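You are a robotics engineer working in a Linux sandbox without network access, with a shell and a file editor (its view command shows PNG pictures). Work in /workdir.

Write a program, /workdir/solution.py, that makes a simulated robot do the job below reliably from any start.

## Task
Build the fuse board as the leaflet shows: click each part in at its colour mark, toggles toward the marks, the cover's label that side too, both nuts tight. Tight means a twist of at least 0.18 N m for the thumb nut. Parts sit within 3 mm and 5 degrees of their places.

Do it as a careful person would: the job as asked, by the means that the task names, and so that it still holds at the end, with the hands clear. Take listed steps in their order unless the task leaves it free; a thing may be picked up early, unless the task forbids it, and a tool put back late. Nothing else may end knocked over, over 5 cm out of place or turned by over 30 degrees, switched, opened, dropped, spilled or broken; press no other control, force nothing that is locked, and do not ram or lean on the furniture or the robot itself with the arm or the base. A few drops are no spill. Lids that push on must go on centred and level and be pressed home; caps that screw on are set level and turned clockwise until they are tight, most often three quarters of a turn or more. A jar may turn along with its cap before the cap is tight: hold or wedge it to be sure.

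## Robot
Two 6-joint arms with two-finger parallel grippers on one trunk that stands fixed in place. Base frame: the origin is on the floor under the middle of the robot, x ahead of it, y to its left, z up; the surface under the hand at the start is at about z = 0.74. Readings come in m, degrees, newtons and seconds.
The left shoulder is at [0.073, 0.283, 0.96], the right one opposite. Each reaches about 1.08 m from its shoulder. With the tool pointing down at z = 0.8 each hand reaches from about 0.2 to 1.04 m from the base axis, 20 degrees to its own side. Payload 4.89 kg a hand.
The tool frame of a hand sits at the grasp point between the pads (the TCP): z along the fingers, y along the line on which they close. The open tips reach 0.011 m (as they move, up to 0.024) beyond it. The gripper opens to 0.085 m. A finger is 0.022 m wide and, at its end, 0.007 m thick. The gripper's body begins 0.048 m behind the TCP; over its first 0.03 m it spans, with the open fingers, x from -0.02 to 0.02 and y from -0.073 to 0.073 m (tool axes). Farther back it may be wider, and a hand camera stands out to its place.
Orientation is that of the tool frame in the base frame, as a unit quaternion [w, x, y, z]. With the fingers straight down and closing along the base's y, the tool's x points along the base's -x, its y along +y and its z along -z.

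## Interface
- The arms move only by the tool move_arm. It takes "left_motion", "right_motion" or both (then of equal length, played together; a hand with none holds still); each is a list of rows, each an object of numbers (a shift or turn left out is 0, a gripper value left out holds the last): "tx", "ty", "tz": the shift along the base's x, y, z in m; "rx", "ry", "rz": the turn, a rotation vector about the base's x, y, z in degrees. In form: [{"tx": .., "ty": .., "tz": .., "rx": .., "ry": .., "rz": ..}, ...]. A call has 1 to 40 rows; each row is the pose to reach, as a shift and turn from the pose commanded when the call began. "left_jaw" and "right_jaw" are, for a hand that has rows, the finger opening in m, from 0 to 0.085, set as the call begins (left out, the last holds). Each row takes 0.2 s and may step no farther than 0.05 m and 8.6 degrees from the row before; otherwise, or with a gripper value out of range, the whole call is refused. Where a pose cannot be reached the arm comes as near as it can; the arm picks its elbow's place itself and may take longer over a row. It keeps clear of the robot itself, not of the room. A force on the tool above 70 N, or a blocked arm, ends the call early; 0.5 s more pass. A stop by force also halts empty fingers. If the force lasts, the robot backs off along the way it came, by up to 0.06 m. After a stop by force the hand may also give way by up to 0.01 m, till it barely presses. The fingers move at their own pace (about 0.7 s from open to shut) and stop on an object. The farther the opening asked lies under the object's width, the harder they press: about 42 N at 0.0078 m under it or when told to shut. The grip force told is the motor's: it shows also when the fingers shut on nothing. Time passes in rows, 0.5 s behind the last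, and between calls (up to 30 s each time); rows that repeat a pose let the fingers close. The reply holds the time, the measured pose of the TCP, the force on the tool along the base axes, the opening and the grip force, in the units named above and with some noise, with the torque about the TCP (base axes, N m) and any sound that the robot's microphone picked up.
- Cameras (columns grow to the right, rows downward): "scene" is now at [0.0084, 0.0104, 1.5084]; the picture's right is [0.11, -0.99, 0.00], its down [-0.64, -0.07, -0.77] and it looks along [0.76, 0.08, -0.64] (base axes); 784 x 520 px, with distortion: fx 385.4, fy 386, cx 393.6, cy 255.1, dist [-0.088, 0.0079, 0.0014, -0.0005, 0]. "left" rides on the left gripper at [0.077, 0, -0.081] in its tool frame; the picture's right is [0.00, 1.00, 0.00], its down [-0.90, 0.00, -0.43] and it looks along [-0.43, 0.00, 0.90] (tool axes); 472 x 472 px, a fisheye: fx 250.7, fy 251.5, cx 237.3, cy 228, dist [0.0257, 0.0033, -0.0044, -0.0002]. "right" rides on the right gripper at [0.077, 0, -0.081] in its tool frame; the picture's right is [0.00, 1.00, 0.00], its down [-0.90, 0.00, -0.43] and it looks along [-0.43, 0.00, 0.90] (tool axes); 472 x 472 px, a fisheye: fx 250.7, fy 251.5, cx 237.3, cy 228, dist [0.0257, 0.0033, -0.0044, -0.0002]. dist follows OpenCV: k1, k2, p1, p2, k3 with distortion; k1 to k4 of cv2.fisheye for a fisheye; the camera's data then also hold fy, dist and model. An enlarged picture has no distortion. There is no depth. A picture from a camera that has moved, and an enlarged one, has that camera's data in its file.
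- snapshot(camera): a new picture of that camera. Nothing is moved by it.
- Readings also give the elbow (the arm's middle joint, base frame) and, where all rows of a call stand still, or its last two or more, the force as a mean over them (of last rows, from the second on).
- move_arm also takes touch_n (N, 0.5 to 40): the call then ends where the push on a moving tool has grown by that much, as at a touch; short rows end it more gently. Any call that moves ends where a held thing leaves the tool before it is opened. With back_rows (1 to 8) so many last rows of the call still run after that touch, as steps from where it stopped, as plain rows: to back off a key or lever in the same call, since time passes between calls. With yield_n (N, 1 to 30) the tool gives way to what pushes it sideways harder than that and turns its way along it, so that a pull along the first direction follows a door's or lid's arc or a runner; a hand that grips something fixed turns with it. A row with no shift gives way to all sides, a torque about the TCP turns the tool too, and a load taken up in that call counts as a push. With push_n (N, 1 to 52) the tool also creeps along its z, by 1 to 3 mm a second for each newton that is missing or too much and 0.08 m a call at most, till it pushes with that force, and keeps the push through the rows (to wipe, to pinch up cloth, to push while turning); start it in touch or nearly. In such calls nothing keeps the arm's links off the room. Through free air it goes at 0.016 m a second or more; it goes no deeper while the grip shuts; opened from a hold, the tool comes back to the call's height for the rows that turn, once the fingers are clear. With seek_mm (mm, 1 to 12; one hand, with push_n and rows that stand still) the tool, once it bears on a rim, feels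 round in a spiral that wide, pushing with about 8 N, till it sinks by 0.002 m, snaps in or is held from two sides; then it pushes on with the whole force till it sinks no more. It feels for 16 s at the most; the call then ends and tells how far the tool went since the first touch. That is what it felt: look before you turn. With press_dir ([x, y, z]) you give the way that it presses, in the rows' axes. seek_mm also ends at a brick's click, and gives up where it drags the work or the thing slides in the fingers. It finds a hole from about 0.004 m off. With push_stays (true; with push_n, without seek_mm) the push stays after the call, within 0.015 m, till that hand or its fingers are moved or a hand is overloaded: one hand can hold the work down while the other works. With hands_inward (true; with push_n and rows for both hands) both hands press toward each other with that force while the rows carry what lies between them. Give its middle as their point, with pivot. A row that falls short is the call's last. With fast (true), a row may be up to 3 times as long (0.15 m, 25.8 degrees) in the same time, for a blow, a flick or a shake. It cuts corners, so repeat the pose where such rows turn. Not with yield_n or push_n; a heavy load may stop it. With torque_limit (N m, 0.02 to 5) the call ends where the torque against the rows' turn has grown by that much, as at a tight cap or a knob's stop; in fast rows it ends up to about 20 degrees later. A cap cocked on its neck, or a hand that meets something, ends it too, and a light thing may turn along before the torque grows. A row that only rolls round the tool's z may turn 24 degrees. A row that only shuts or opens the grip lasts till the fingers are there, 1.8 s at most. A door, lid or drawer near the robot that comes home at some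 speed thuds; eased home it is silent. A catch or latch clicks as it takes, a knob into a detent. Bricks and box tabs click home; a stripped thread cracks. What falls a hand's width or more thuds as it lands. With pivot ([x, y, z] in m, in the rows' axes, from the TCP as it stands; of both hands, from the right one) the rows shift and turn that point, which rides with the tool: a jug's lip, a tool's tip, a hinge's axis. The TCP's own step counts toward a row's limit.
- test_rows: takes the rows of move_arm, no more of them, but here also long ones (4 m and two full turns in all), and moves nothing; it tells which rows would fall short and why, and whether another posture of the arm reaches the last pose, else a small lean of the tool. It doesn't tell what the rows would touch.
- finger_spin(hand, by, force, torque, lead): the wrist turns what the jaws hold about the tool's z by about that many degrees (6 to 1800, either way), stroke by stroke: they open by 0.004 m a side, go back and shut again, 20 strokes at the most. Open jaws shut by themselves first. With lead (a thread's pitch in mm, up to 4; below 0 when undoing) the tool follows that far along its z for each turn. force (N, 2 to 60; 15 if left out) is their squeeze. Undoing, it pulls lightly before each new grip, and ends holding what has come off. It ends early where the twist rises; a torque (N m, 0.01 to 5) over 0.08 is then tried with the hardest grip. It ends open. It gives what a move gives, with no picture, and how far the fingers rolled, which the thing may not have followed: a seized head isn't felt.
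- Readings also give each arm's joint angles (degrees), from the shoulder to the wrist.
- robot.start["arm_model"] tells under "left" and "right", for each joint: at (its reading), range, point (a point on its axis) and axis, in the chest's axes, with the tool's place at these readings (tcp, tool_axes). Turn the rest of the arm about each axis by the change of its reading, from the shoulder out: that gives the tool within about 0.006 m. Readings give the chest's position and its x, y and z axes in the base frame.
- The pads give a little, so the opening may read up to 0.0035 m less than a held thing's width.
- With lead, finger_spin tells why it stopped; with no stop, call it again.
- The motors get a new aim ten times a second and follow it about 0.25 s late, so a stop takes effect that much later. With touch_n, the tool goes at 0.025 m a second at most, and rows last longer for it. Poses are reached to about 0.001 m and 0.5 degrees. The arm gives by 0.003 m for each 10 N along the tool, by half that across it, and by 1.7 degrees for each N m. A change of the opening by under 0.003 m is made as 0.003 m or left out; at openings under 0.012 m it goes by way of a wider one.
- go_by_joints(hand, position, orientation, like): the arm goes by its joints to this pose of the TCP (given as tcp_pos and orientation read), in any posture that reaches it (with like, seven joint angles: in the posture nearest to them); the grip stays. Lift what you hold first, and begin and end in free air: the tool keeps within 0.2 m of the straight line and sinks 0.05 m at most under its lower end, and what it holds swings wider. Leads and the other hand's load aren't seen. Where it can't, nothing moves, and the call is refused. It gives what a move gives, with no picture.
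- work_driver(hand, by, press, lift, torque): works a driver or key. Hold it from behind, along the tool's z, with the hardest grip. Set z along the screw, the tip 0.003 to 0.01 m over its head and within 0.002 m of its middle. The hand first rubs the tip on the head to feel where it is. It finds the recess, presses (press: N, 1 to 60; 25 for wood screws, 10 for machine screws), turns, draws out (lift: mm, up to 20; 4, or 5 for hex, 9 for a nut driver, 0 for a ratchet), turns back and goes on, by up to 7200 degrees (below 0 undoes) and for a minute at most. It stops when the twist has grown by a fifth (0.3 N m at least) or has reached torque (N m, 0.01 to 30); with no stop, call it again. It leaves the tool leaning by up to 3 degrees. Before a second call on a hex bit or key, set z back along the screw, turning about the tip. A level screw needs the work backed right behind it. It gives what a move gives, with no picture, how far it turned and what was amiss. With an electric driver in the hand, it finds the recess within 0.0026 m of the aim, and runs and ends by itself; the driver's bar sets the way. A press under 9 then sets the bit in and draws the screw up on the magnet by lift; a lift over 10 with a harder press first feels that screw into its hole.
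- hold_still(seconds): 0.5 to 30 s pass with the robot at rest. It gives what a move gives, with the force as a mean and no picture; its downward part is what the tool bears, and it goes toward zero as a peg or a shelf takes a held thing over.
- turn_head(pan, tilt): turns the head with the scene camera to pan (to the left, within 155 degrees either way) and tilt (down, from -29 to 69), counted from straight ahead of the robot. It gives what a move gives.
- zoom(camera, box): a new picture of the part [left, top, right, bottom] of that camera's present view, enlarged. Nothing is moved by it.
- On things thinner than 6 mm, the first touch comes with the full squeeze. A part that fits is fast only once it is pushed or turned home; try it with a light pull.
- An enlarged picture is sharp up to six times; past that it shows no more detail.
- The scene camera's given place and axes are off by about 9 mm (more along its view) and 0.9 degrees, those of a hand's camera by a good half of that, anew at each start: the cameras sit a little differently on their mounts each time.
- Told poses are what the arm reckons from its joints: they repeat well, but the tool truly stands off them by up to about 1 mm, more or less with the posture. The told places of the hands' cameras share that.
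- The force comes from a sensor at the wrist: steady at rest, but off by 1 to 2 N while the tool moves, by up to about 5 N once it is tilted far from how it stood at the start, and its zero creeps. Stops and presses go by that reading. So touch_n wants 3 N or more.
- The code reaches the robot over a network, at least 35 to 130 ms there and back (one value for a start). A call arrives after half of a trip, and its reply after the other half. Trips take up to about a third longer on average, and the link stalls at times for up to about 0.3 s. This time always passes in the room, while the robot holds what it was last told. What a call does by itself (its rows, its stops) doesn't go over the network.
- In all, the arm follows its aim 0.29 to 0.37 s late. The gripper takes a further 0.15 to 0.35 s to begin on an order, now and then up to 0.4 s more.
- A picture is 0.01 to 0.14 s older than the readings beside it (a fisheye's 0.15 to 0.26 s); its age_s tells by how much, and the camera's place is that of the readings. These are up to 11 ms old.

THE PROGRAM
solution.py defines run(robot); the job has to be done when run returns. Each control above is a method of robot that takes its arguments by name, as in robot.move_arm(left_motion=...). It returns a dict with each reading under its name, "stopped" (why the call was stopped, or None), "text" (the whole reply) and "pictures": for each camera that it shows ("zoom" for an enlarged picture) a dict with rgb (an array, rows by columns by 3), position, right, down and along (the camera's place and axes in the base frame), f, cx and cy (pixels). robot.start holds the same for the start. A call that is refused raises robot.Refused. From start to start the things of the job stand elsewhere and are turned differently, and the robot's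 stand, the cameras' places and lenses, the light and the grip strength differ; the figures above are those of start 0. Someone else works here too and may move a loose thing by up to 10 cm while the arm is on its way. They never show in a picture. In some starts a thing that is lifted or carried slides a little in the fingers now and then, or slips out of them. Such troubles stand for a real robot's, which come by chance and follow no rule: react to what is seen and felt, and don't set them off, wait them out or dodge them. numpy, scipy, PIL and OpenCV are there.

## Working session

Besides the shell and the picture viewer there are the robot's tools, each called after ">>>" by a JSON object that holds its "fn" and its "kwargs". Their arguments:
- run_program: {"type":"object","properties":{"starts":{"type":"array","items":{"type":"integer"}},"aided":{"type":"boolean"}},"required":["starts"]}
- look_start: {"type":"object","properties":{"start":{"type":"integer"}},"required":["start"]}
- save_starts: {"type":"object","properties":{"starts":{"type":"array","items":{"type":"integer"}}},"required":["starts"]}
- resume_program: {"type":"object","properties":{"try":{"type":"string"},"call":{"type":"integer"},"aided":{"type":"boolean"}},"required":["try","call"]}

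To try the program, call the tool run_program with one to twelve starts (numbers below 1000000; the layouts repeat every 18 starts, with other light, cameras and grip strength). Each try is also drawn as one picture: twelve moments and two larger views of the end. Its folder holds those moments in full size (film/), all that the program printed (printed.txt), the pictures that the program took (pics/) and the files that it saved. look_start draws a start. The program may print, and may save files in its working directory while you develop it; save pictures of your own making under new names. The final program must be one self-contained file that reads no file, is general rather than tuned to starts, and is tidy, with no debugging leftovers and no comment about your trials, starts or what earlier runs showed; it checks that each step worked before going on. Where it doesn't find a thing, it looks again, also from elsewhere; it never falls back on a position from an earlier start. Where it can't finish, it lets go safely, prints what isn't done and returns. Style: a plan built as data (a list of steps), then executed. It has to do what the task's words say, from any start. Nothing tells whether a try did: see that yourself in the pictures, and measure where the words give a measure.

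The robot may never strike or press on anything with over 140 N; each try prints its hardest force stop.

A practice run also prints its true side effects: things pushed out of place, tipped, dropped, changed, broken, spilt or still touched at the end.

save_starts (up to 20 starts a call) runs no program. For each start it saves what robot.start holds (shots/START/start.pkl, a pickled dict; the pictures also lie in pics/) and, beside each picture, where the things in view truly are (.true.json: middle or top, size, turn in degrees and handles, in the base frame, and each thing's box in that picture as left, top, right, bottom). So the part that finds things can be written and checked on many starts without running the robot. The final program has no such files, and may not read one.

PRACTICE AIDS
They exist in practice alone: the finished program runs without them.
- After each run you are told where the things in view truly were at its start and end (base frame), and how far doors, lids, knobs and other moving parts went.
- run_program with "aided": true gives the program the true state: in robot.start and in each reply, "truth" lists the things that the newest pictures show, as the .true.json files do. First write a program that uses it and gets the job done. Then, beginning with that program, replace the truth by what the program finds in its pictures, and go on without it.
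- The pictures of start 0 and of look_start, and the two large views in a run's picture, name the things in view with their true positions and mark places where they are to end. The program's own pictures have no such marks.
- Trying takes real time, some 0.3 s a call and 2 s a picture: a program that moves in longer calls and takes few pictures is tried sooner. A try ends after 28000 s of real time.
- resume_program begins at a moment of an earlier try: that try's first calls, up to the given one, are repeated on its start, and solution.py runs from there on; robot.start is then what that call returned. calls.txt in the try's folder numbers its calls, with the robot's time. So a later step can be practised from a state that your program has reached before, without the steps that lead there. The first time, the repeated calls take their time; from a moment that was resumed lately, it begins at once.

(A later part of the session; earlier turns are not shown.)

View /workdir/runs/002_start0/pics/001_zoom.png

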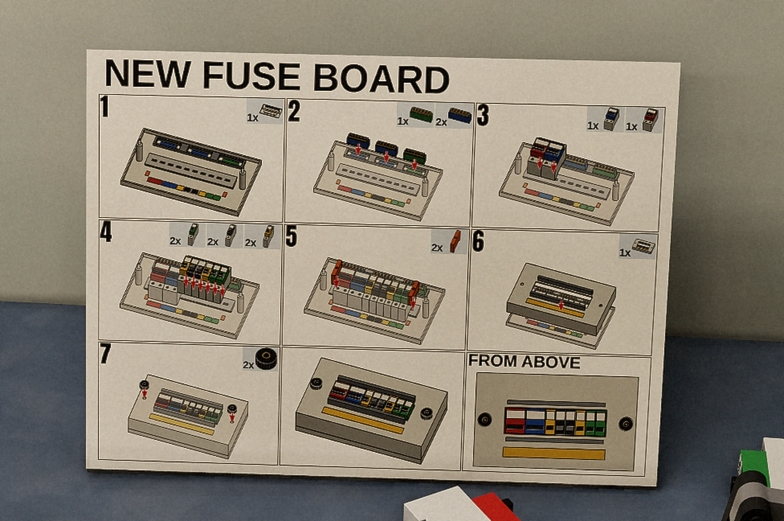

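View /workdir/runs/002_start0/pics/006_zoom.png

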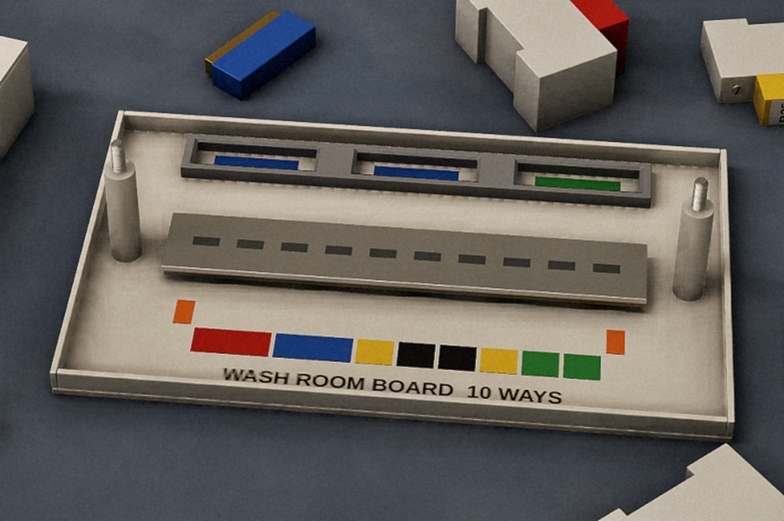

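View /workdir/runs/002_start0/pics/007_zoom.png

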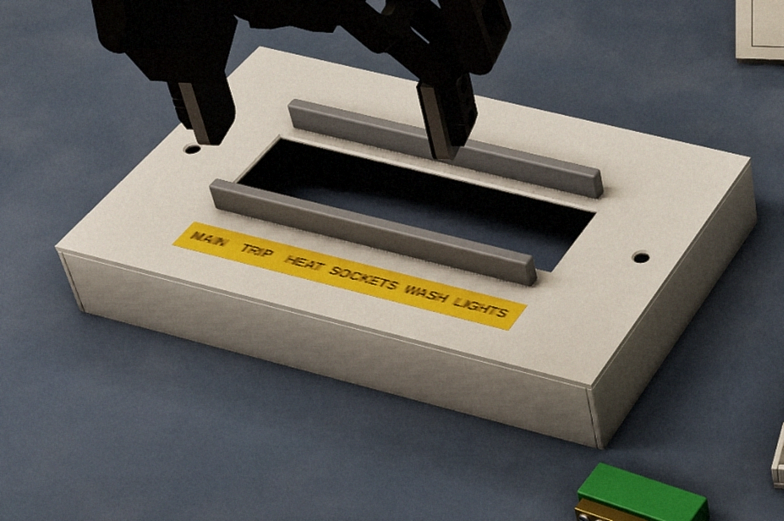

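View /workdir/runs/002_start0/pics/009_zoom.png

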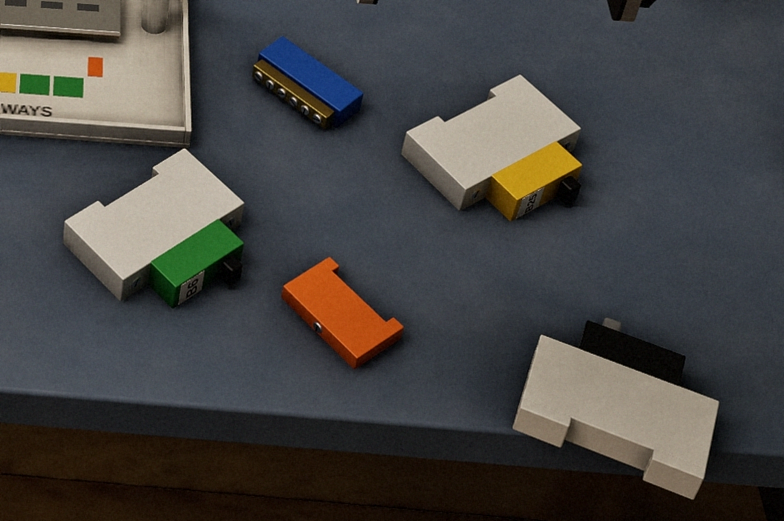

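View /workdir/runs/002_start0/film.png

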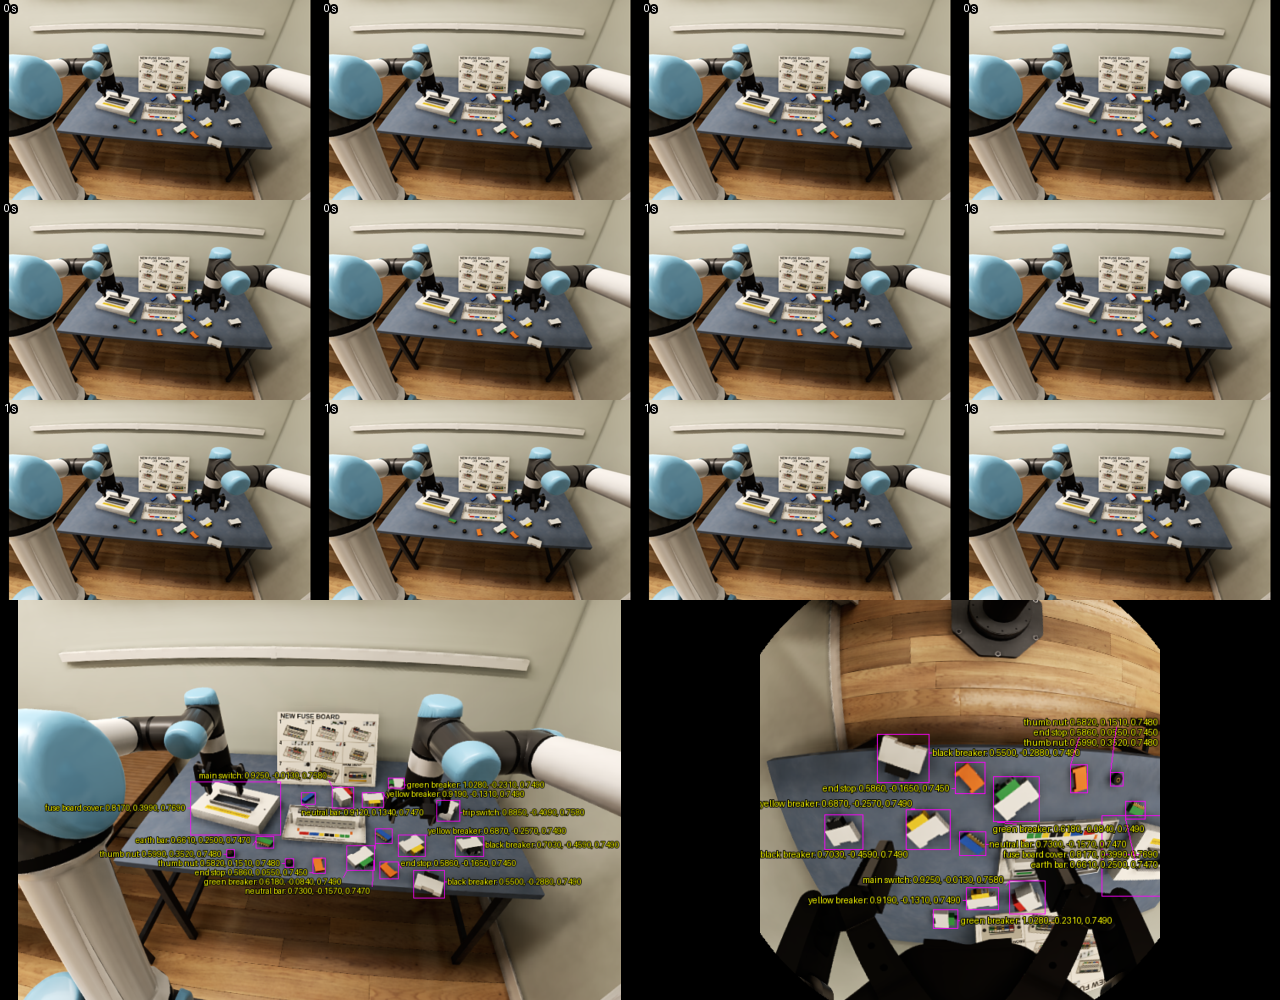

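```bash
cd /workdir; cat > mosaic.py <<'E'
import sys, cv2, numpy as np
def mosaic(ims, cols, size=None):
    ims=[cv2.imread(i) if isinstance(i,str) else i for i in ims]
    if size is None: size=(ims[0].shape[1], ims[0].shape[0])
    ims=[cv2.resize(i,size,interpolation=cv2.INTER_AREA if i.shape[1]>size[0] else cv2.INTER_CUBIC) for i in ims]
    while len(ims)%cols: ims.append(np.zeros_like(ims[0]))
    return np.vstack([np.hstack(ims[i:i+cols]) for i in range(0,len(ims),cols)])
if __name__=='__main__':
    out,cols,w=sys.argv[1],int(sys.argv[2]),int(sys.argv[3])
    im=cv2.imread(sys.argv[4]); h=int(w*im.shape[0]/im.shape[1])
    cv2.imwrite(out,mosaic(sys.argv[4:],cols,(w,h)))
E
mkdir -p v; python3 mosaic.py v/a.png 3 660 shots/{0,1,2,3,4,5,6,7,8}/pics/000_scene.png;python3 mosaic.py v/b.png 3 660 shots/{9,10,11,12,13,14,15,16,17}/pics/000_scene.png
python3 - <<'E'
import json,pickle,numpy as np
for s in range(18):
    st=pickle.load(open(f'/workdir/shots/{s}/start.pkl','rb'))
    T={}
    for c in('scene','left','right'):
        for t in json.load(open(f'/workdir/shots/{s}/pics/000_{c}.true.json'))['things']:
            T[(t['name'],tuple(t['centre']))]=t
    print(s,st['left_tcp_pos'],st['right_tcp_pos'],st['head pan, tilt'],st['chest position'],np.round(st['pictures']['scene']['position'],3),len(T))
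    print('   ',' | '.join(f"{t['name'][:9]} {t['centre'][0]:.2f},{t['centre'][1]:.2f},{t['centre'][2]:.3f} {t['yaw']:.0f}/{t['tilt']}" for t in T.values()))
E
```

```text
0 [0.6466, 0.3396, 0.977] [0.5322, -0.1761, 1.0217] [6.3, 39.8] [0.0001, 0.0002, 0.96] [0.008 0.01  1.508] 16
    fuse boar 0.82,0.40,0.769 -103/0 | main swit 0.93,-0.01,0.758 -56/90 | trip swit 0.89,-0.41,0.758 57/90 | yellow br 0.92,-0.13,0.749 -169/90 | black bre 0.70,-0.46,0.749 -164/90 | black bre 0.55,-0.29,0.749 -144/90 | yellow br 0.69,-0.26,0.749 -144/90 | green bre 1.03,-0.23,0.749 89/90 | green bre 0.62,-0.08,0.749 -138/90 | end stop 0.59,-0.17,0.745 130/90 | thumb nut 0.60,0.35,0.748 -37/0 | end stop 0.59,0.06,0.745 107/90 | thumb nut 0.58,0.15,0.748 35/0 | neutral b 0.91,0.13,0.747 145/90 | neutral b 0.73,-0.16,0.747 -134/90 | earth bar 0.66,0.25,0.747 -107/90
1 [0.5614, 0.2883, 1.0091] [0.6019, -0.238, 1.006] [5.7, 50.7] [-0.0, 0.0001, 0.9601] [-0.002  0.008  1.491] 16
    fuse boar 0.69,0.47,0.769 -177/0 | main swit 0.82,-0.19,0.758 -21/90 | trip swit 0.71,-0.16,0.758 6/90 | yellow br 0.53,-0.03,0.749 -154/90 | black bre 0.72,-0.40,0.749 105/90 | black bre 0.46,-0.31,0.749 102/90 | yellow br 0.59,-0.37,0.749 -128/90 | green bre 0.80,0.08,0.749 -1/90 | green bre 0.61,-0.25,0.749 -87/90 | end stop 0.50,-0.26,0.745 60/90 | thumb nut 0.54,0.30,0.748 -162/0 | end stop 0.48,-0.18,0.745 -21/90 | thumb nut 0.46,0.30,0.748 -63/0 | neutral b 0.49,0.14,0.747 -122/90 | neutral b 0.55,-0.16,0.747 -65/90 | earth bar 0.61,-0.16,0.747 -41/90
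2 [0.6757, 0.3815, 0.9916] [0.6962, -0.3428, 1.0277] [2.1, 46.5] [-0.0001, -0.0001, 0.9601] [0.003 0.003 1.498] 16
    fuse boar 0.81,0.41,0.769 167/0 | main swit 0.92,-0.35,0.758 -45/90 | trip swit 0.69,-0.18,0.758 61/90 | yellow br 0.89,-0.22,0.749 148/90 | black bre 0.94,-0.09,0.749 160/90 | black bre 0.92,0.00,0.749 -84/90 | yellow br 0.60,-0.29,0.749 86/90 | green bre 0.60,-0.41,0.749 -59/90 | green bre 0.79,-0.38,0.749 81/90 | end stop 0.63,-0.06,0.745 30/90 | thumb nut 0.56,0.35,0.748 161/0 | end stop 0.78,-0.28,0.745 7/90 | thumb nut 0.60,0.12,0.748 133/0 | neutral b 0.61,0.05,0.747 -111/90 | neutral b 0.93,0.14,0.747 -46/90 | earth bar 0.58,0.19,0.747 150/90
3 [0.5685, 0.2291, 1.0145] [0.6201, -0.1965, 1.0086] [5.2, 46.7] [-0.0, -0.0, 0.96] [0.002 0.008 1.497] 16
    fuse boar 0.84,0.43,0.769 165/0 | main swit 0.93,0.06,0.758 52/90 | trip swit 0.69,-0.26,0.758 178/90 | yellow br 0.79,-0.40,0.749 83/90 | black bre 0.92,-0.04,0.749 -46/90 | black bre 0.75,-0.16,0.775 -4/0 | yellow br 0.84,-0.17,0.749 -41/90 | green bre 0.60,-0.28,0.749 114/90 | green bre 0.62,-0.40,0.749 -61/90 | end stop 0.91,-0.33,0.745 73/90 | thumb nut 0.64,0.30,0.748 10/0 | end stop 0.92,-0.21,0.745 -137/90 | thumb nut 0.62,0.21,0.748 -125/0 | neutral b 0.77,0.26,0.747 133/90 | neutral b 0.68,-0.17,0.747 123/90 | earth bar 0.57,0.35,0.747 55/90
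4 [0.6754, 0.2121, 1.0455] [0.5598, -0.2129, 1.0381] [8.4, 40.3] [0.0, 0.0, 0.96] [0.008 0.014 1.508] 16
    fuse boar 0.87,0.38,0.769 -82/0 | main swit 0.98,-0.01,0.758 -10/90 | trip swit 0.93,-0.46,0.758 48/90 | yellow br 0.70,-0.46,0.749 -138/90 | black bre 1.00,-0.26,0.749 115/90 | black bre 0.61,-0.32,0.749 121/90 | yellow br 0.82,-0.23,0.749 -85/90 | green bre 0.97,-0.15,0.749 155/90 | green bre 0.63,-0.20,0.749 -124/90 | end stop 0.73,-0.27,0.745 13/90 | thumb nut 0.72,0.25,0.748 15/0 | end stop 0.84,-0.41,0.745 82/90 | thumb nut 0.65,0.20,0.748 92/0 | neutral b 0.68,0.13,0.747 111/90 | neutral b 0.64,-0.01,0.747 -29/90 | earth bar 0.69,0.32,0.747 -150/90
5 [0.5544, 0.0855, 1.0573] [0.6464, -0.4459, 1.0192] [-1.2, 46.8] [0.0, 0.0, 0.96] [ 0.003 -0.002  1.497] 16
    fuse boar 0.84,0.26,0.769 -94/0 | main swit 0.92,-0.08,0.758 -173/90 | trip swit 0.94,-0.52,0.758 -9/90 | yellow br 0.73,-0.50,0.749 -103/90 | black bre 0.65,-0.25,0.749 -178/90 | black bre 0.93,-0.19,0.749 -44/90 | yellow br 0.72,-0.36,0.749 -62/90 | green bre 0.85,-0.38,0.749 126/90 | green bre 0.61,-0.39,0.749 -123/90 | end stop 0.83,-0.28,0.745 53/90 | thumb nut 0.69,0.24,0.748 -112/0 | end stop 0.94,-0.29,0.745 -70/90 | thumb nut 0.64,0.06,0.748 56/0 | neutral b 0.61,-0.15,0.747 162/90 | neutral b 0.53,0.07,0.747 -139/90 | earth bar 0.60,-0.04,0.747 57/90
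6 [0.7119, 0.2262, 0.9899] [0.5375, -0.3664, 1.003] [0.9, 47.6] [0.0, -0.0, 0.9599] [2.000e-03 1.000e-03 1.496e+00] 16
    fuse boar 0.84,0.38,0.769 29/0 | main swit 0.82,-0.23,0.758 83/90 | trip swit 0.72,-0.44,0.758 77/90 | yellow br 0.62,-0.40,0.749 49/90 | black bre 0.95,-0.45,0.749 -99/90 | black bre 0.68,-0.26,0.749 143/90 | yellow br 0.83,-0.52,0.749 -94/90 | green bre 0.83,-0.35,0.749 -30/90 | green bre 0.93,-0.15,0.749 -1/90 | end stop 0.64,-0.17,0.745 -153/90 | thumb nut 0.57,0.35,0.748 -170/0 | end stop 0.57,-0.26,0.745 -121/90 | thumb nut 0.74,0.20,0.748 -81/0 | neutral b 0.60,0.16,0.747 42/90 | neutral b 0.58,-0.33,0.747 140/90 | earth bar 0.63,-0.09,0.747 -151/90
7 [0.6507, 0.1744, 0.9938] [0.6026, -0.3723, 0.987] [-1.9, 44.8] [-0.0001, -0.0, 0.9604] [ 0.004 -0.003  1.5  ] 16
    fuse boar 0.77,0.38,0.769 97/0 | main swit 0.79,-0.38,0.758 66/90 | trip swit 0.60,-0.55,0.758 -86/90 | yellow br 1.00,-0.32,0.749 149/90 | black bre 0.76,-0.26,0.749 -177/90 | black bre 0.68,-0.24,0.749 96/90 | yellow br 0.61,-0.41,0.749 163/90 | green bre 0.86,-0.24,0.749 163/90 | green bre 0.57,-0.12,0.749 -151/90 | end stop 0.58,-0.25,0.745 18/90 | thumb nut 0.64,0.19,0.748 43/0 | end stop 0.75,-0.50,0.745 87/90 | thumb nut 0.61,0.10,0.748 151/0 | neutral b 0.64,0.01,0.747 73/90 | neutral b 0.66,-0.11,0.747 89/90 | earth bar 0.86,0.17,0.747 -60/90
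8 [0.7069, 0.268, 0.9935] [0.7018, -0.3315, 0.9985] [3.5, 46.5] [-0.0001, 0.0001, 0.96] [0.003 0.005 1.498] 16
    fuse boar 0.79,0.37,0.769 -82/0 | main swit 0.91,-0.03,0.758 -22/90 | trip swit 0.93,-0.34,0.758 -167/90 | yellow br 0.85,-0.30,0.749 1/90 | black bre 0.78,-0.36,0.749 -155/90 | black bre 0.77,-0.22,0.749 -4/90 | yellow br 0.59,-0.26,0.749 -94/90 | green bre 0.91,-0.20,0.749 -49/90 | green bre 0.77,-0.48,0.749 99/90 | end stop 0.65,-0.46,0.745 -164/90 | thumb nut 0.62,0.30,0.748 -115/0 | end stop 0.58,-0.16,0.745 -77/90 | thumb nut 0.65,0.17,0.748 152/0 | neutral b 0.58,0.15,0.747 137/90 | neutral b 0.58,0.01,0.747 -9/90 | earth bar 0.63,-0.10,0.747 -81/90
9 [0.5405, 0.1484, 1.0657] [0.5369, -0.4041, 1.028] [-4.5, 46.6] [0.0001, -0.0001, 0.9601] [ 0.002 -0.007  1.498] 16
    fuse boar 0.89,0.29,0.769 -7/0 | main swit 0.92,-0.01,0.758 -28/90 | trip swit 0.75,-0.64,0.758 94/90 | yellow br 0.91,-0.41,0.749 -175/90 | black bre 0.80,-0.42,0.749 -45/90 | black bre 0.61,-0.26,0.749 -133/90 | yellow br 0.93,-0.52,0.749 -106/90 | green bre 0.66,-0.40,0.749 -151/90 | green bre 0.57,-0.39,0.749 -63/90 | end stop 0.72,-0.30,0.745 81/90 | thumb nut 0.64,0.26,0.748 -117/0 | end stop 0.94,-0.32,0.745 -18/90 | thumb nut 0.83,0.08,0.748 -88/0 | neutral b 0.78,0.14,0.747 26/90 | neutral b 0.59,-0.01,0.747 -112/90 | earth bar 0.59,-0.10,0.747 103/90
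10 [0.5508, 0.1033, 1.0785] [0.607, -0.5009, 1.0747] [-5.8, 50.2] [-0.0003, -0.0, 0.9599] [-1.000e-03 -8.000e-03  1.492e+00] 16
    fuse boar 0.63,0.27,0.769 -104/0 | main swit 0.72,-0.31,0.758 157/90 | trip swit 0.60,-0.47,0.758 132/90 | yellow br 0.67,-0.51,0.749 -170/90 | black bre 0.74,-0.60,0.749 77/90 | black bre 0.81,-0.50,0.749 14/90 | yellow br 0.58,-0.30,0.775 106/0 | green bre 0.47,-0.56,0.749 -107/90 | green bre 0.48,-0.41,0.749 -145/90 | end stop 0.46,-0.10,0.745 73/90 | thumb nut 0.47,0.11,0.748 180/0 | end stop 0.41,-0.42,0.745 164/90 | thumb nut 0.45,-0.03,0.748 -1/0 | neutral b 0.49,-0.25,0.747 108/90 | neutral b 0.48,0.05,0.747 31/90 | earth bar 0.42,-0.26,0.747 176/90
11 [0.5556, 0.0731, 1.0342] [0.4983, -0.3814, 1.0081] [-9.4, 50.1] [-0.0, -0.0001, 0.96] [-0.002 -0.014  1.492] 16
    fuse boar 0.69,0.22,0.769 -92/0 | main swit 0.78,-0.12,0.758 -71/90 | trip swit 0.47,-0.44,0.758 152/90 | yellow br 0.79,-0.38,0.749 174/90 | black bre 0.79,-0.51,0.749 -131/90 | black bre 0.78,-0.24,0.749 125/90 | yellow br 0.66,-0.33,0.749 89/90 | green bre 0.45,-0.57,0.749 -8/90 | green bre 0.60,-0.59,0.749 157/90 | end stop 0.49,-0.30,0.745 -39/90 | thumb nut 0.52,0.17,0.748 -168/0 | end stop 0.58,-0.45,0.745 162/90 | thumb nut 0.45,0.17,0.748 -24/0 | neutral b 0.47,-0.19,0.747 132/90 | neutral b 0.45,-0.07,0.747 159/90 | earth bar 0.47,0.01,0.747 -110/90
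12 [0.5744, 0.1879, 1.0757] [0.5774, -0.3688, 1.0048] [-2.3, 44.9] [-0.0001, -0.0001, 0.9599] [ 0.004 -0.004  1.5  ] 16
    fuse boar 0.78,0.28,0.769 -93/0 | main swit 0.92,-0.41,0.758 100/90 | trip swit 0.84,-0.47,0.758 28/90 | yellow br 0.80,-0.34,0.749 -51/90 | black bre 0.70,-0.38,0.749 177/90 | black bre 0.66,-0.02,0.749 118/90 | yellow br 0.73,-0.56,0.749 -89/90 | green bre 1.01,-0.50,0.749 -106/90 | green bre 0.64,-0.42,0.749 -134/90 | end stop 0.92,-0.27,0.745 -162/90 | thumb nut 0.66,0.07,0.748 -149/0 | end stop 0.69,-0.21,0.745 -26/90 | thumb nut 0.63,0.13,0.748 146/0 | neutral b 0.63,0.29,0.747 -31/90 | neutral b 0.99,-0.33,0.747 16/90 | earth bar 0.95,0.06,0.747 -75/90
13 [0.6565, 0.357, 1.0539] [0.5407, -0.1488, 0.9937] [2.4, 47.7] [0.0, 0.0001, 0.96] [0.002 0.004 1.496] 16
    fuse boar 0.68,0.39,0.769 -148/0 | main swit 0.90,-0.20,0.758 4/90 | trip swit 0.65,-0.36,0.758 176/90 | yellow br 0.90,-0.36,0.749 -127/90 | black bre 0.78,-0.34,0.749 -136/90 | black bre 0.54,-0.33,0.749 -13/90 | yellow br 0.50,-0.20,0.749 -85/90 | green bre 0.79,-0.45,0.749 94/90 | green bre 0.72,-0.23,0.749 103/90 | end stop 0.52,0.02,0.745 59/90 | thumb nut 0.47,0.29,0.748 71/0 | end stop 0.67,-0.47,0.745 105/90 | thumb nut 0.48,0.23,0.748 23/0 | neutral b 0.49,-0.06,0.747 -88/90 | neutral b 0.47,-0.32,0.747 -87/90 | earth bar 0.49,0.15,0.747 124/90
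14 [0.5983, 0.2627, 1.0662] [0.5777, -0.2291, 0.9875] [9.4, 49.2] [0.0001, 0.0001, 0.9601] [-1.000e-03  1.400e-02  1.494e+00] 16
    fuse boar 0.74,0.47,0.769 25/0 | main swit 0.74,-0.19,0.758 2/90 | trip swit 0.73,-0.42,0.758 92/90 | yellow br 0.85,-0.07,0.749 -14/90 | black bre 0.62,-0.17,0.749 111/90 | black bre 0.84,-0.28,0.749 38/90 | yellow br 0.68,-0.33,0.749 -88/90 | green bre 0.94,-0.39,0.749 96/90 | green bre 0.56,-0.36,0.749 103/90 | end stop 0.83,-0.17,0.745 173/90 | thumb nut 0.65,0.28,0.748 -178/0 | end stop 0.62,-0.25,0.745 94/90 | thumb nut 0.52,0.16,0.748 16/0 | neutral b 0.53,-0.04,0.747 -64/90 | neutral b 0.59,-0.05,0.747 93/90 | earth bar 0.53,0.34,0.747 87/90
15 [0.6143, 0.0642, 1.0242] [0.5844, -0.4365, 0.9818] [-10.4, 51.1] [0.0001, 0.0002, 0.96] [-0.003 -0.015  1.491] 16
    fuse boar 0.61,0.27,0.769 -97/0 | main swit 0.78,0.01,0.758 -148/90 | trip swit 0.48,-0.58,0.758 95/90 | yellow br 0.68,-0.37,0.749 -97/90 | black bre 0.68,-0.50,0.749 125/90 | black bre 0.54,-0.28,0.749 85/90 | yellow br 0.56,-0.38,0.749 63/90 | green bre 0.77,-0.25,0.749 21/90 | green bre 0.83,-0.57,0.749 4/90 | end stop 0.45,-0.39,0.745 163/90 | thumb nut 0.43,0.20,0.748 -148/0 | end stop 0.48,-0.08,0.745 -119/90 | thumb nut 0.48,-0.01,0.748 -86/0 | neutral b 0.46,0.30,0.747 106/90 | neutral b 0.69,-0.45,0.747 161/90 | earth bar 0.45,-0.20,0.747 -121/90
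16 [0.6123, 0.2527, 1.0791] [0.568, -0.2686, 1.029] [2.3, 48.8] [0.0001, -0.0, 0.96] [0.    0.004 1.494] 16
    fuse boar 0.73,0.46,0.769 -82/0 | main swit 0.74,-0.12,0.758 -148/90 | trip swit 0.54,-0.30,0.758 82/90 | yellow br 0.83,-0.26,0.749 -168/90 | black bre 0.53,-0.41,0.749 128/90 | black bre 0.61,-0.22,0.749 147/90 | yellow br 0.64,-0.37,0.749 -10/90 | green bre 0.82,-0.07,0.749 -174/90 | green bre 0.72,-0.23,0.749 -46/90 | end stop 0.69,-0.33,0.745 -126/90 | thumb nut 0.58,0.41,0.748 38/0 | end stop 0.79,-0.42,0.745 76/90 | thumb nut 0.54,0.33,0.748 -168/0 | neutral b 0.50,0.02,0.747 -102/90 | neutral b 0.62,-0.13,0.747 -180/90 | earth bar 0.53,-0.12,0.747 -164/90
17 [0.6321, 0.1455, 1.0481] [0.501, -0.369, 1.0651] [-4.1, 46.0] [-0.0001, -0.0001, 0.96] [ 0.003 -0.006  1.498] 16
    fuse boar 0.82,0.28,0.769 -88/0 | main swit 0.60,-0.27,0.758 113/90 | trip swit 0.65,-0.43,0.758 26/90 | yellow br 0.89,-0.21,0.749 179/90 | black bre 0.61,-0.35,0.749 99/90 | black bre 0.64,-0.53,0.749 116/90 | yellow br 0.80,-0.28,0.749 -33/90 | green bre 0.74,-0.36,0.749 -111/90 | green bre 0.93,-0.36,0.749 -63/90 | end stop 0.75,-0.56,0.745 39/90 | thumb nut 0.67,0.13,0.748 -95/0 | end stop 0.90,-0.46,0.745 -170/90 | thumb nut 0.59,0.02,0.748 137/0 | neutral b 0.59,0.31,0.747 -38/90 | neutral b 0.59,-0.06,0.747 -114/90 | earth bar 0.56,-0.17,0.747 -70/90
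```

View /workdir/v/a.png

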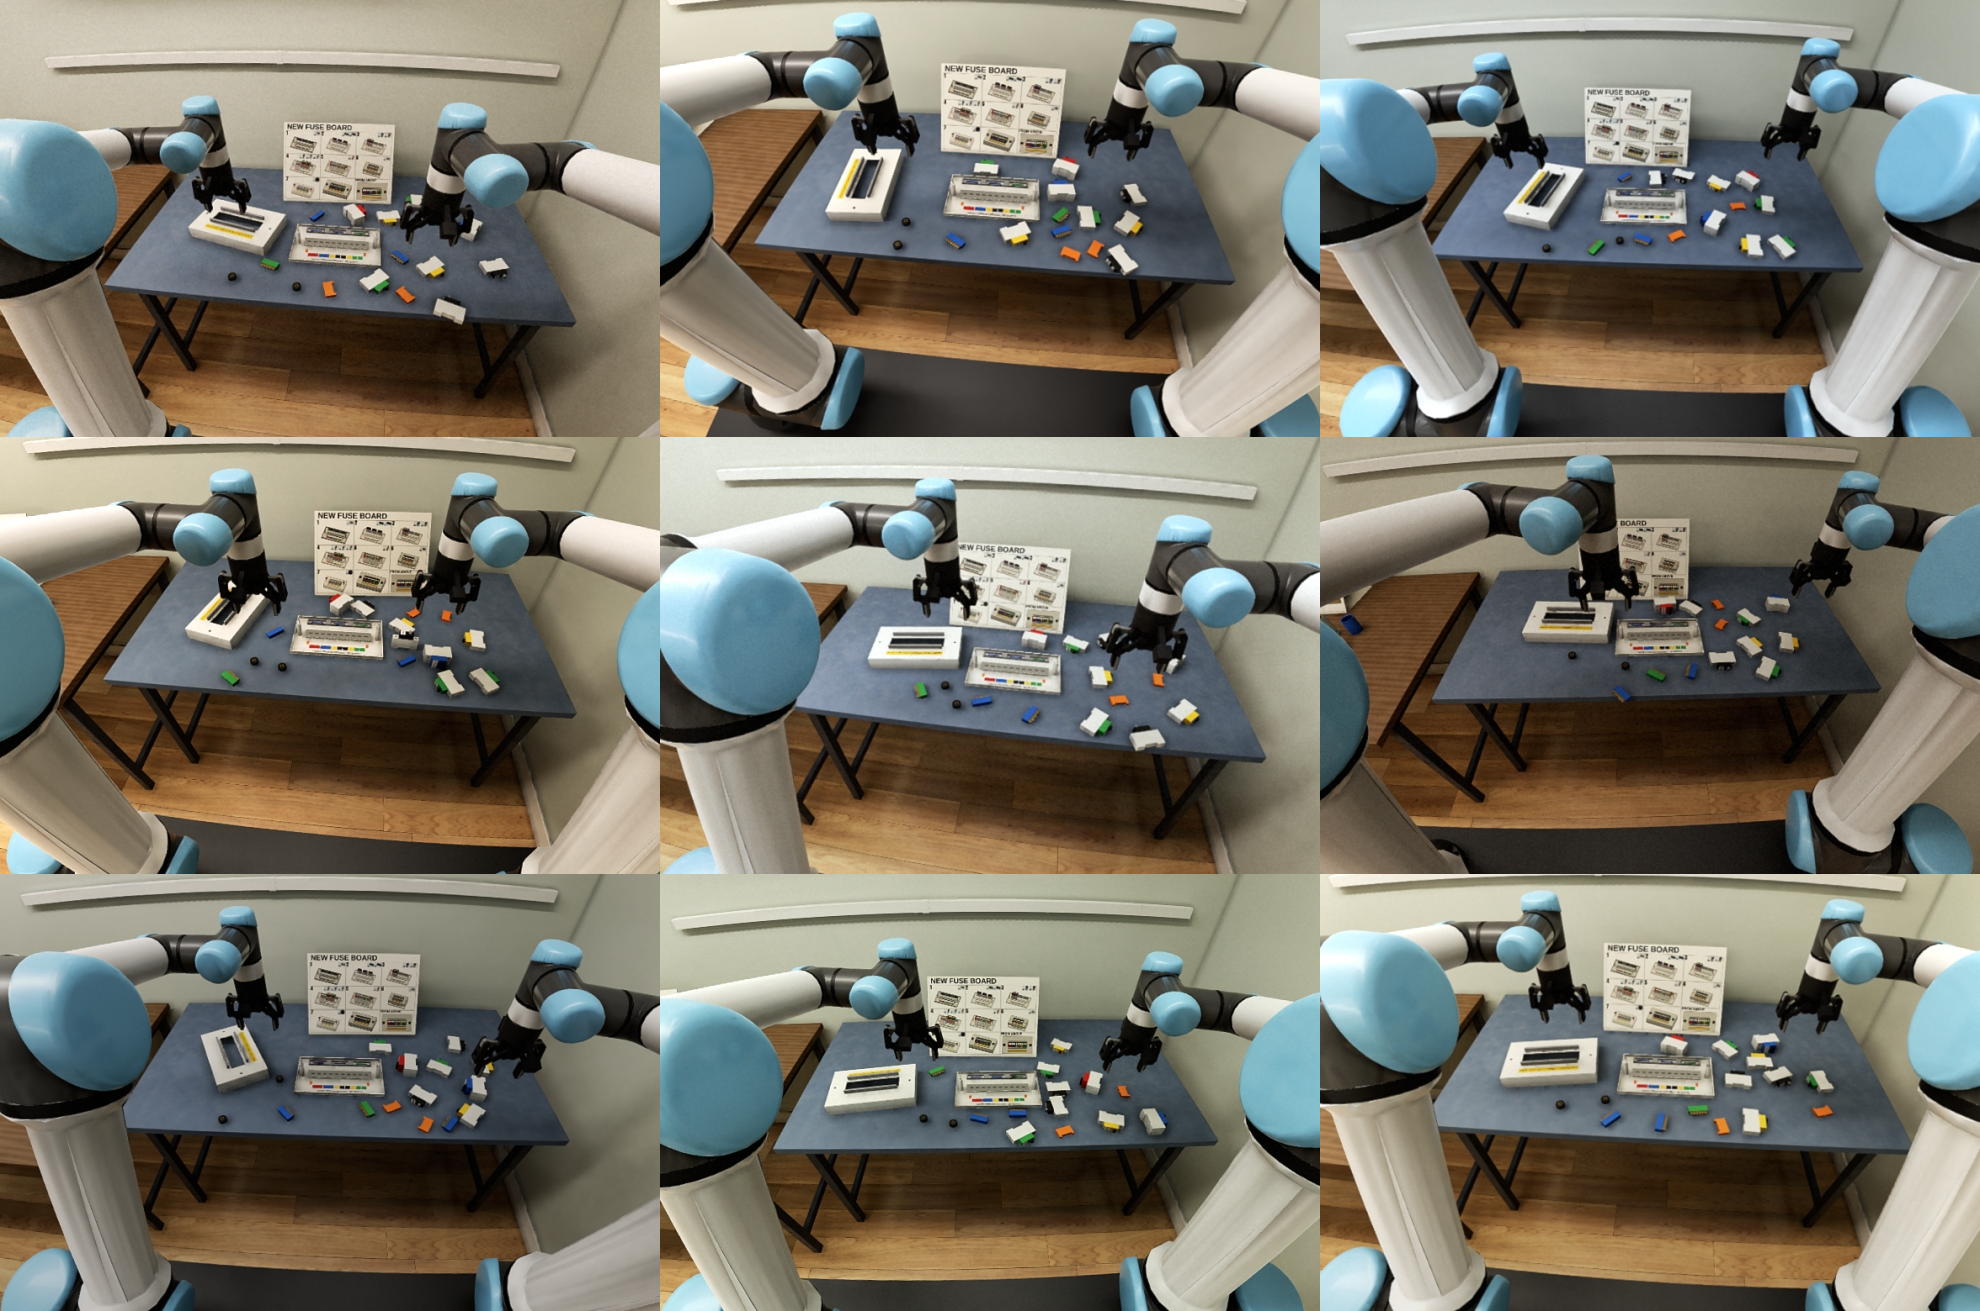

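View /workdir/v/b.png

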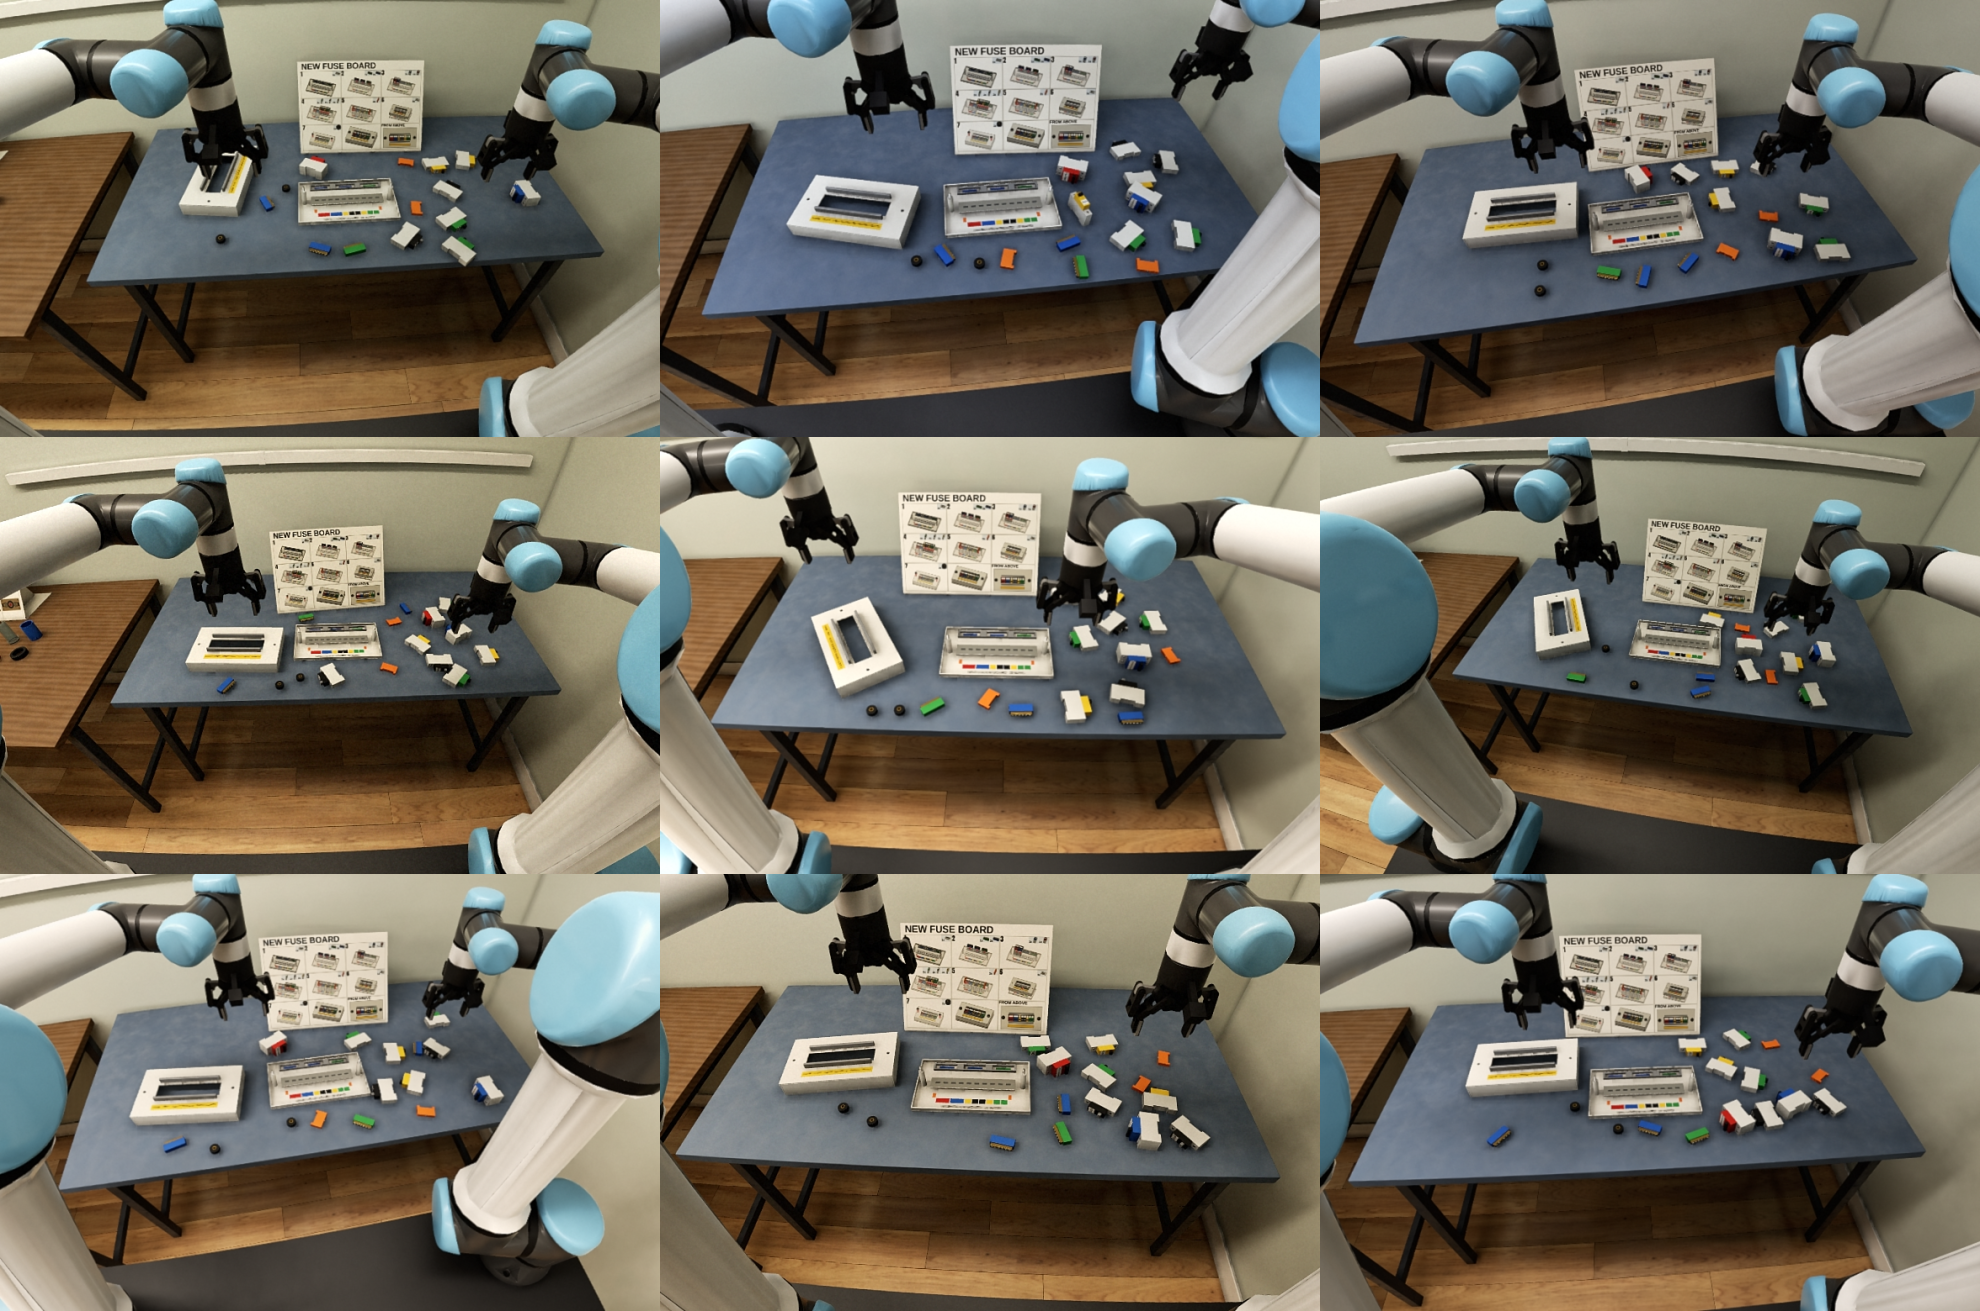

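```bash
cd /workdir; cat > xlib.py <<'E'
import numpy as np, time, pickle, cv2
from scipy.spatial.transform import Rotation as Rot
DOWN=np.diag([-1.,1,-1])
def Rz(d): return Rot.from_euler('z',d,degrees=True).as_matrix()
def Ry(d): return Rot.from_euler('y',d,degrees=True).as_matrix()
def Rx(d): return Rot.from_euler('x',d,degrees=True).as_matrix()
def q2R(q): return Rot.from_quat([q[1],q[2],q[3],q[0]]).as_matrix()
def R2q(R):
    q=Rot.from_matrix(R).as_quat(); return [float(q[3]),float(q[0]),float(q[1]),float(q[2])]
class X:
    def __init__(s,robot):
        s.r=robot; s.last=robot.start; s.cmd={}
        for h in('left','right'): s.sync(h)
        s.log=[]
    def pose(s,h): return np.array(s.last[h+'_tcp_pos']),q2R(s.last[h+'_orientation'])
    def sync(s,h): s.cmd[h]=s.pose(h)
    def move(s,h,p=None,R=None,jaw=None,step=0.04,hold=0,**kw):
        p0,R0=s.cmd[h]
        p=p0 if p is None else np.array(p,float); R=R0 if R is None else R
        rv=Rot.from_matrix(R@R0.T).as_rotvec(degrees=True); d=p-p0
        n=int(max(1,np.ceil(np.linalg.norm(d)/step),np.ceil(np.linalg.norm(rv)/8)))
        rows=[dict(zip(('tx','ty','tz','rx','ry','rz'),map(float,np.r_[d,rv]*min(1,(i+1)/n)))) for i in range(n+hold)]
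        a={h+'_motion':rows}
        if jaw is not None: a[h+'_jaw']=jaw
        t=time.time()
        s.last=s.r.move_arm(**a,**kw)
        s.cmd[h]=(p,R)
        if s.last['stopped'] or kw: s.sync(h)
        pm,Rm=s.pose(h)
        print('move',h,'n',n,'real %.1f'%(time.time()-t),'t',s.last['t'],'at',pm,'err',np.round((pm-p)*1e3,1),'%.2f'%np.degrees(Rot.from_matrix(Rm@R.T).magnitude()),'F',s.last[h+'_ft_force'],'open',s.last[h+'_opening'],s.last['stopped'],list(s.last.get('pictures',{})))
        return s.last
    def zoom(s,cam,box,tag=''):
        t=time.time()
        r=s.r.zoom(camera=cam,box=box); p=dict(r['pictures']['zoom']); p['rgb']=np.array(p['rgb'])
        p['cam']=cam; p['tag']=tag;p['box']=box
        if cam!='scene': p['tool']=s.pose(cam)
        s.log.append(p); print('zoom',len(s.log)-1,tag,'real %.1f'%(time.time()-t),p['rgb'].shape,p['f'],p['cx'],p['cy'],[k for k in r if k not in('pictures',)][:5])
        return p
    def snap(s,cam,tag=''):
        t=time.time()
        r=s.r.snapshot(camera=cam); p=dict(r['pictures'][cam]); p['rgb']=np.array(p['rgb'])
        p['cam']=cam; p['tag']=tag
        if cam!='scene': p['tool']=s.pose(cam)
        s.log.append(p); print('snap',len(s.log)-1,tag,'real %.1f'%(time.time()-t),p['rgb'].shape)
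        return p
    def save(s,name='log.pkl'): pickle.dump(s.log,open(name,'wb'))
E
cat > solution.py <<'E'
import sys; sys.path.insert(0,'/workdir')
from xlib import *
def run(robot):
    import os; print(os.getcwd(), os.listdir('.'))
    x=X(robot)
    r=x.move('right',[0.72,0.0,0.90])
    print(r['text'])
    x.snap('right')
    x.zoom('right',[0,0,472,472])
    x.zoom('right',[80,80,392,392])
    x.zoom('right',[80,100,392,260])
    x.zoom('right',[160,120,320,280])
    x.zoom('right',[200,160,280,240])
    x.save()
E
```

```text
(no output)
```

>>> {"fn": "run_program", "kwargs": {"starts": [0]}}

```text
start 0: the program ran to its end; ended at 3 s after 7 calls; force stops 0; side effects: none; picture: runs/003_start0/film.png
truly, at the start (base frame, m): fuse board cover middle [0.817, 0.399, 0.769], turned -103.0 degrees; main switch middle [0.925, -0.013, 0.758], turned -56.0 degrees; trip switch middle [0.885, -0.409, 0.758], turned 57.0 degrees; yellow breaker middle [0.919, -0.131, 0.749], turned -169.0 degrees; black breaker middle [0.703, -0.459, 0.749], turned -164.0 degrees; black breaker middle [0.55, -0.288, 0.749], turned -144.0 degrees; yellow breaker middle [0.687, -0.257, 0.749], turned -144.0 degrees; green breaker middle [1.028, -0.231, 0.749], turned 89.0 degrees; green breaker middle [0.618, -0.084, 0.749], turned -138.0 degrees; end stop middle [0.586, -0.165, 0.745], turned 130.0 degrees; thumb nut middle [0.599, 0.352, 0.748], turned -37.0 degrees; end stop middle [0.586, 0.055, 0.745], turned 107.0 degrees; thumb nut middle [0.582, 0.151, 0.748], turned 35.0 degrees; neutral bar middle [0.912, 0.134, 0.747], turned 145.0 degrees; neutral bar middle [0.73, -0.157, 0.747], turned -134.0 degrees; earth bar middle [0.661, 0.25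, 0.747], turned -107.0 degrees
truly, at the end (base frame, m): fuse board cover middle [0.817, 0.399, 0.769], turned -103.0 degrees; main switch middle [0.925, -0.013, 0.758], turned -56.0 degrees; trip switch middle [0.885, -0.409, 0.758], turned 57.0 degrees; yellow breaker middle [0.919, -0.131, 0.749], turned -169.0 degrees; black breaker middle [0.703, -0.459, 0.749], turned -164.0 degrees; black breaker middle [0.55, -0.288, 0.749], turned -144.0 degrees; yellow breaker middle [0.687, -0.257, 0.749], turned -144.0 degrees; green breaker middle [1.028, -0.231, 0.749], turned 89.0 degrees; green breaker middle [0.618, -0.084, 0.749], turned -138.0 degrees; end stop middle [0.586, -0.165, 0.745], turned 130.0 degrees; thumb nut middle [0.599, 0.352, 0.748], turned -37.0 degrees; end stop middle [0.586, 0.055, 0.745], turned 107.0 degrees; thumb nut middle [0.582, 0.151, 0.748], turned 35.0 degrees; neutral bar middle [0.912, 0.134, 0.747], turned 145.0 degrees; neutral bar middle [0.73, -0.157, 0.747], turned -134.0 degrees; earth bar middle [0.661, 0.25, 0.747], turned -107.0 degrees
/workdir/runs/003_start0 ['.link', 'solution.py', 'printed.txt', 'pics']
move right n 8 real 1.5 t 2.3 at [7.198e-01 5.000e-04 8.994e-01] err [-0.2  0.5 -0.6] 0.16 F [-0.5, 0.1, 0.2] open 0.0851 None []
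t: 2.3
left_tcp_pos: [0.6466, 0.3398, 0.9771]
left_orientation: [0.001, 0.0, 1.0, 0.0]
left_ft_force: [-0.5, 0.7, -0.3]
left_moment: [-0.1, -0.08, -0.01]
left_opening: 0.0851
left_grip_force: 0.0
left_joint angles: [-5.3, 15.7, 0.0, 96.9, 112.6, 90.0, -5.3]
left_elbow: [0.1749, 0.4241, 1.3691]
right_tcp_pos: [0.7198, 0.0005, 0.8994]
right_orientation: [-0.001, 0.0, 1.0, -0.001]
right_ft_force: [-0.5, 0.1, 0.2]
right_moment: [-0.05, -0.08, -0.01]
right_opening: 0.0851
right_grip_force: 0.1
right_joint angles: [22.7, 44.6, 0.0, 63.3, 107.8, 90.0, 22.7]
right_elbow: [0.3329, -0.298, 1.2619]
right joints allow a turn about the tool's z of: [150.0, -190.0]
chest position: [0.0001, 0.0003, 0.96]
chest axes: [[1.0, 0.0001, 0.0], [-0.0001, 1.0, -0.0001], [0.0, 0.0001, 1.0]]
head pan, tilt: [6.3, 39.8]
snap 0  real 0.8 (472, 472, 3)
zoom 1  real 0.5 (472, 472, 3) 110.0 235.8 235.8 ['stopped', 'text', '0.44 times; it has an f, cx and cy of its own']
zoom 2  real 0.7 (472, 472, 3) 280.4 238.4 219.7 ['stopped', 'text', '1.12 times; it has an f, cx and cy of its own']
zoom 3  real 0.6 (472, 472, 3) 301.4 238.4 310.5 ['stopped', 'text', '1.20 times; it has an f, cx and cy of its own']
zoom 4  real 0.5 (472, 472, 3) 673.3 227.3 321.8 ['stopped', 'text', '2.69 times; it has an f, cx and cy of its own']
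zoom 5  real 0.5 (472, 472, 3) 1433.5 219.5 401.4 ['stopped', 'text', '5.72 times; it has an f, cx and cy of its own']
```

```bash
cd /workdir; ls runs/003_start0 runs/003_start0/pics; cat runs/003_start0/calls.txt | cut -c1-300; python3 mosaic.py v/a.png 3 472 runs/003_start0/pics/00[1-9]*.png
```

```text
runs/003_start0:
calls.txt
film
film.png
log.pkl
pics
printed.txt
solution.py

runs/003_start0/pics:
000_left.json
000_left.png
000_right.json
000_right.png
000_scene.json
000_scene.png
002_right.json
002_right.png
003_zoom.json
003_zoom.png
004_zoom.json
004_zoom.png
005_zoom.json
005_zoom.png
006_zoom.json
006_zoom.png
007_zoom.json
007_zoom.png
1 2.3 s move_arm
2 2.3 s snapshot
3 2.4 s zoom
4 2.4 s zoom
5 2.5 s zoom
6 2.5 s zoom
7 2.6 s zoom
```

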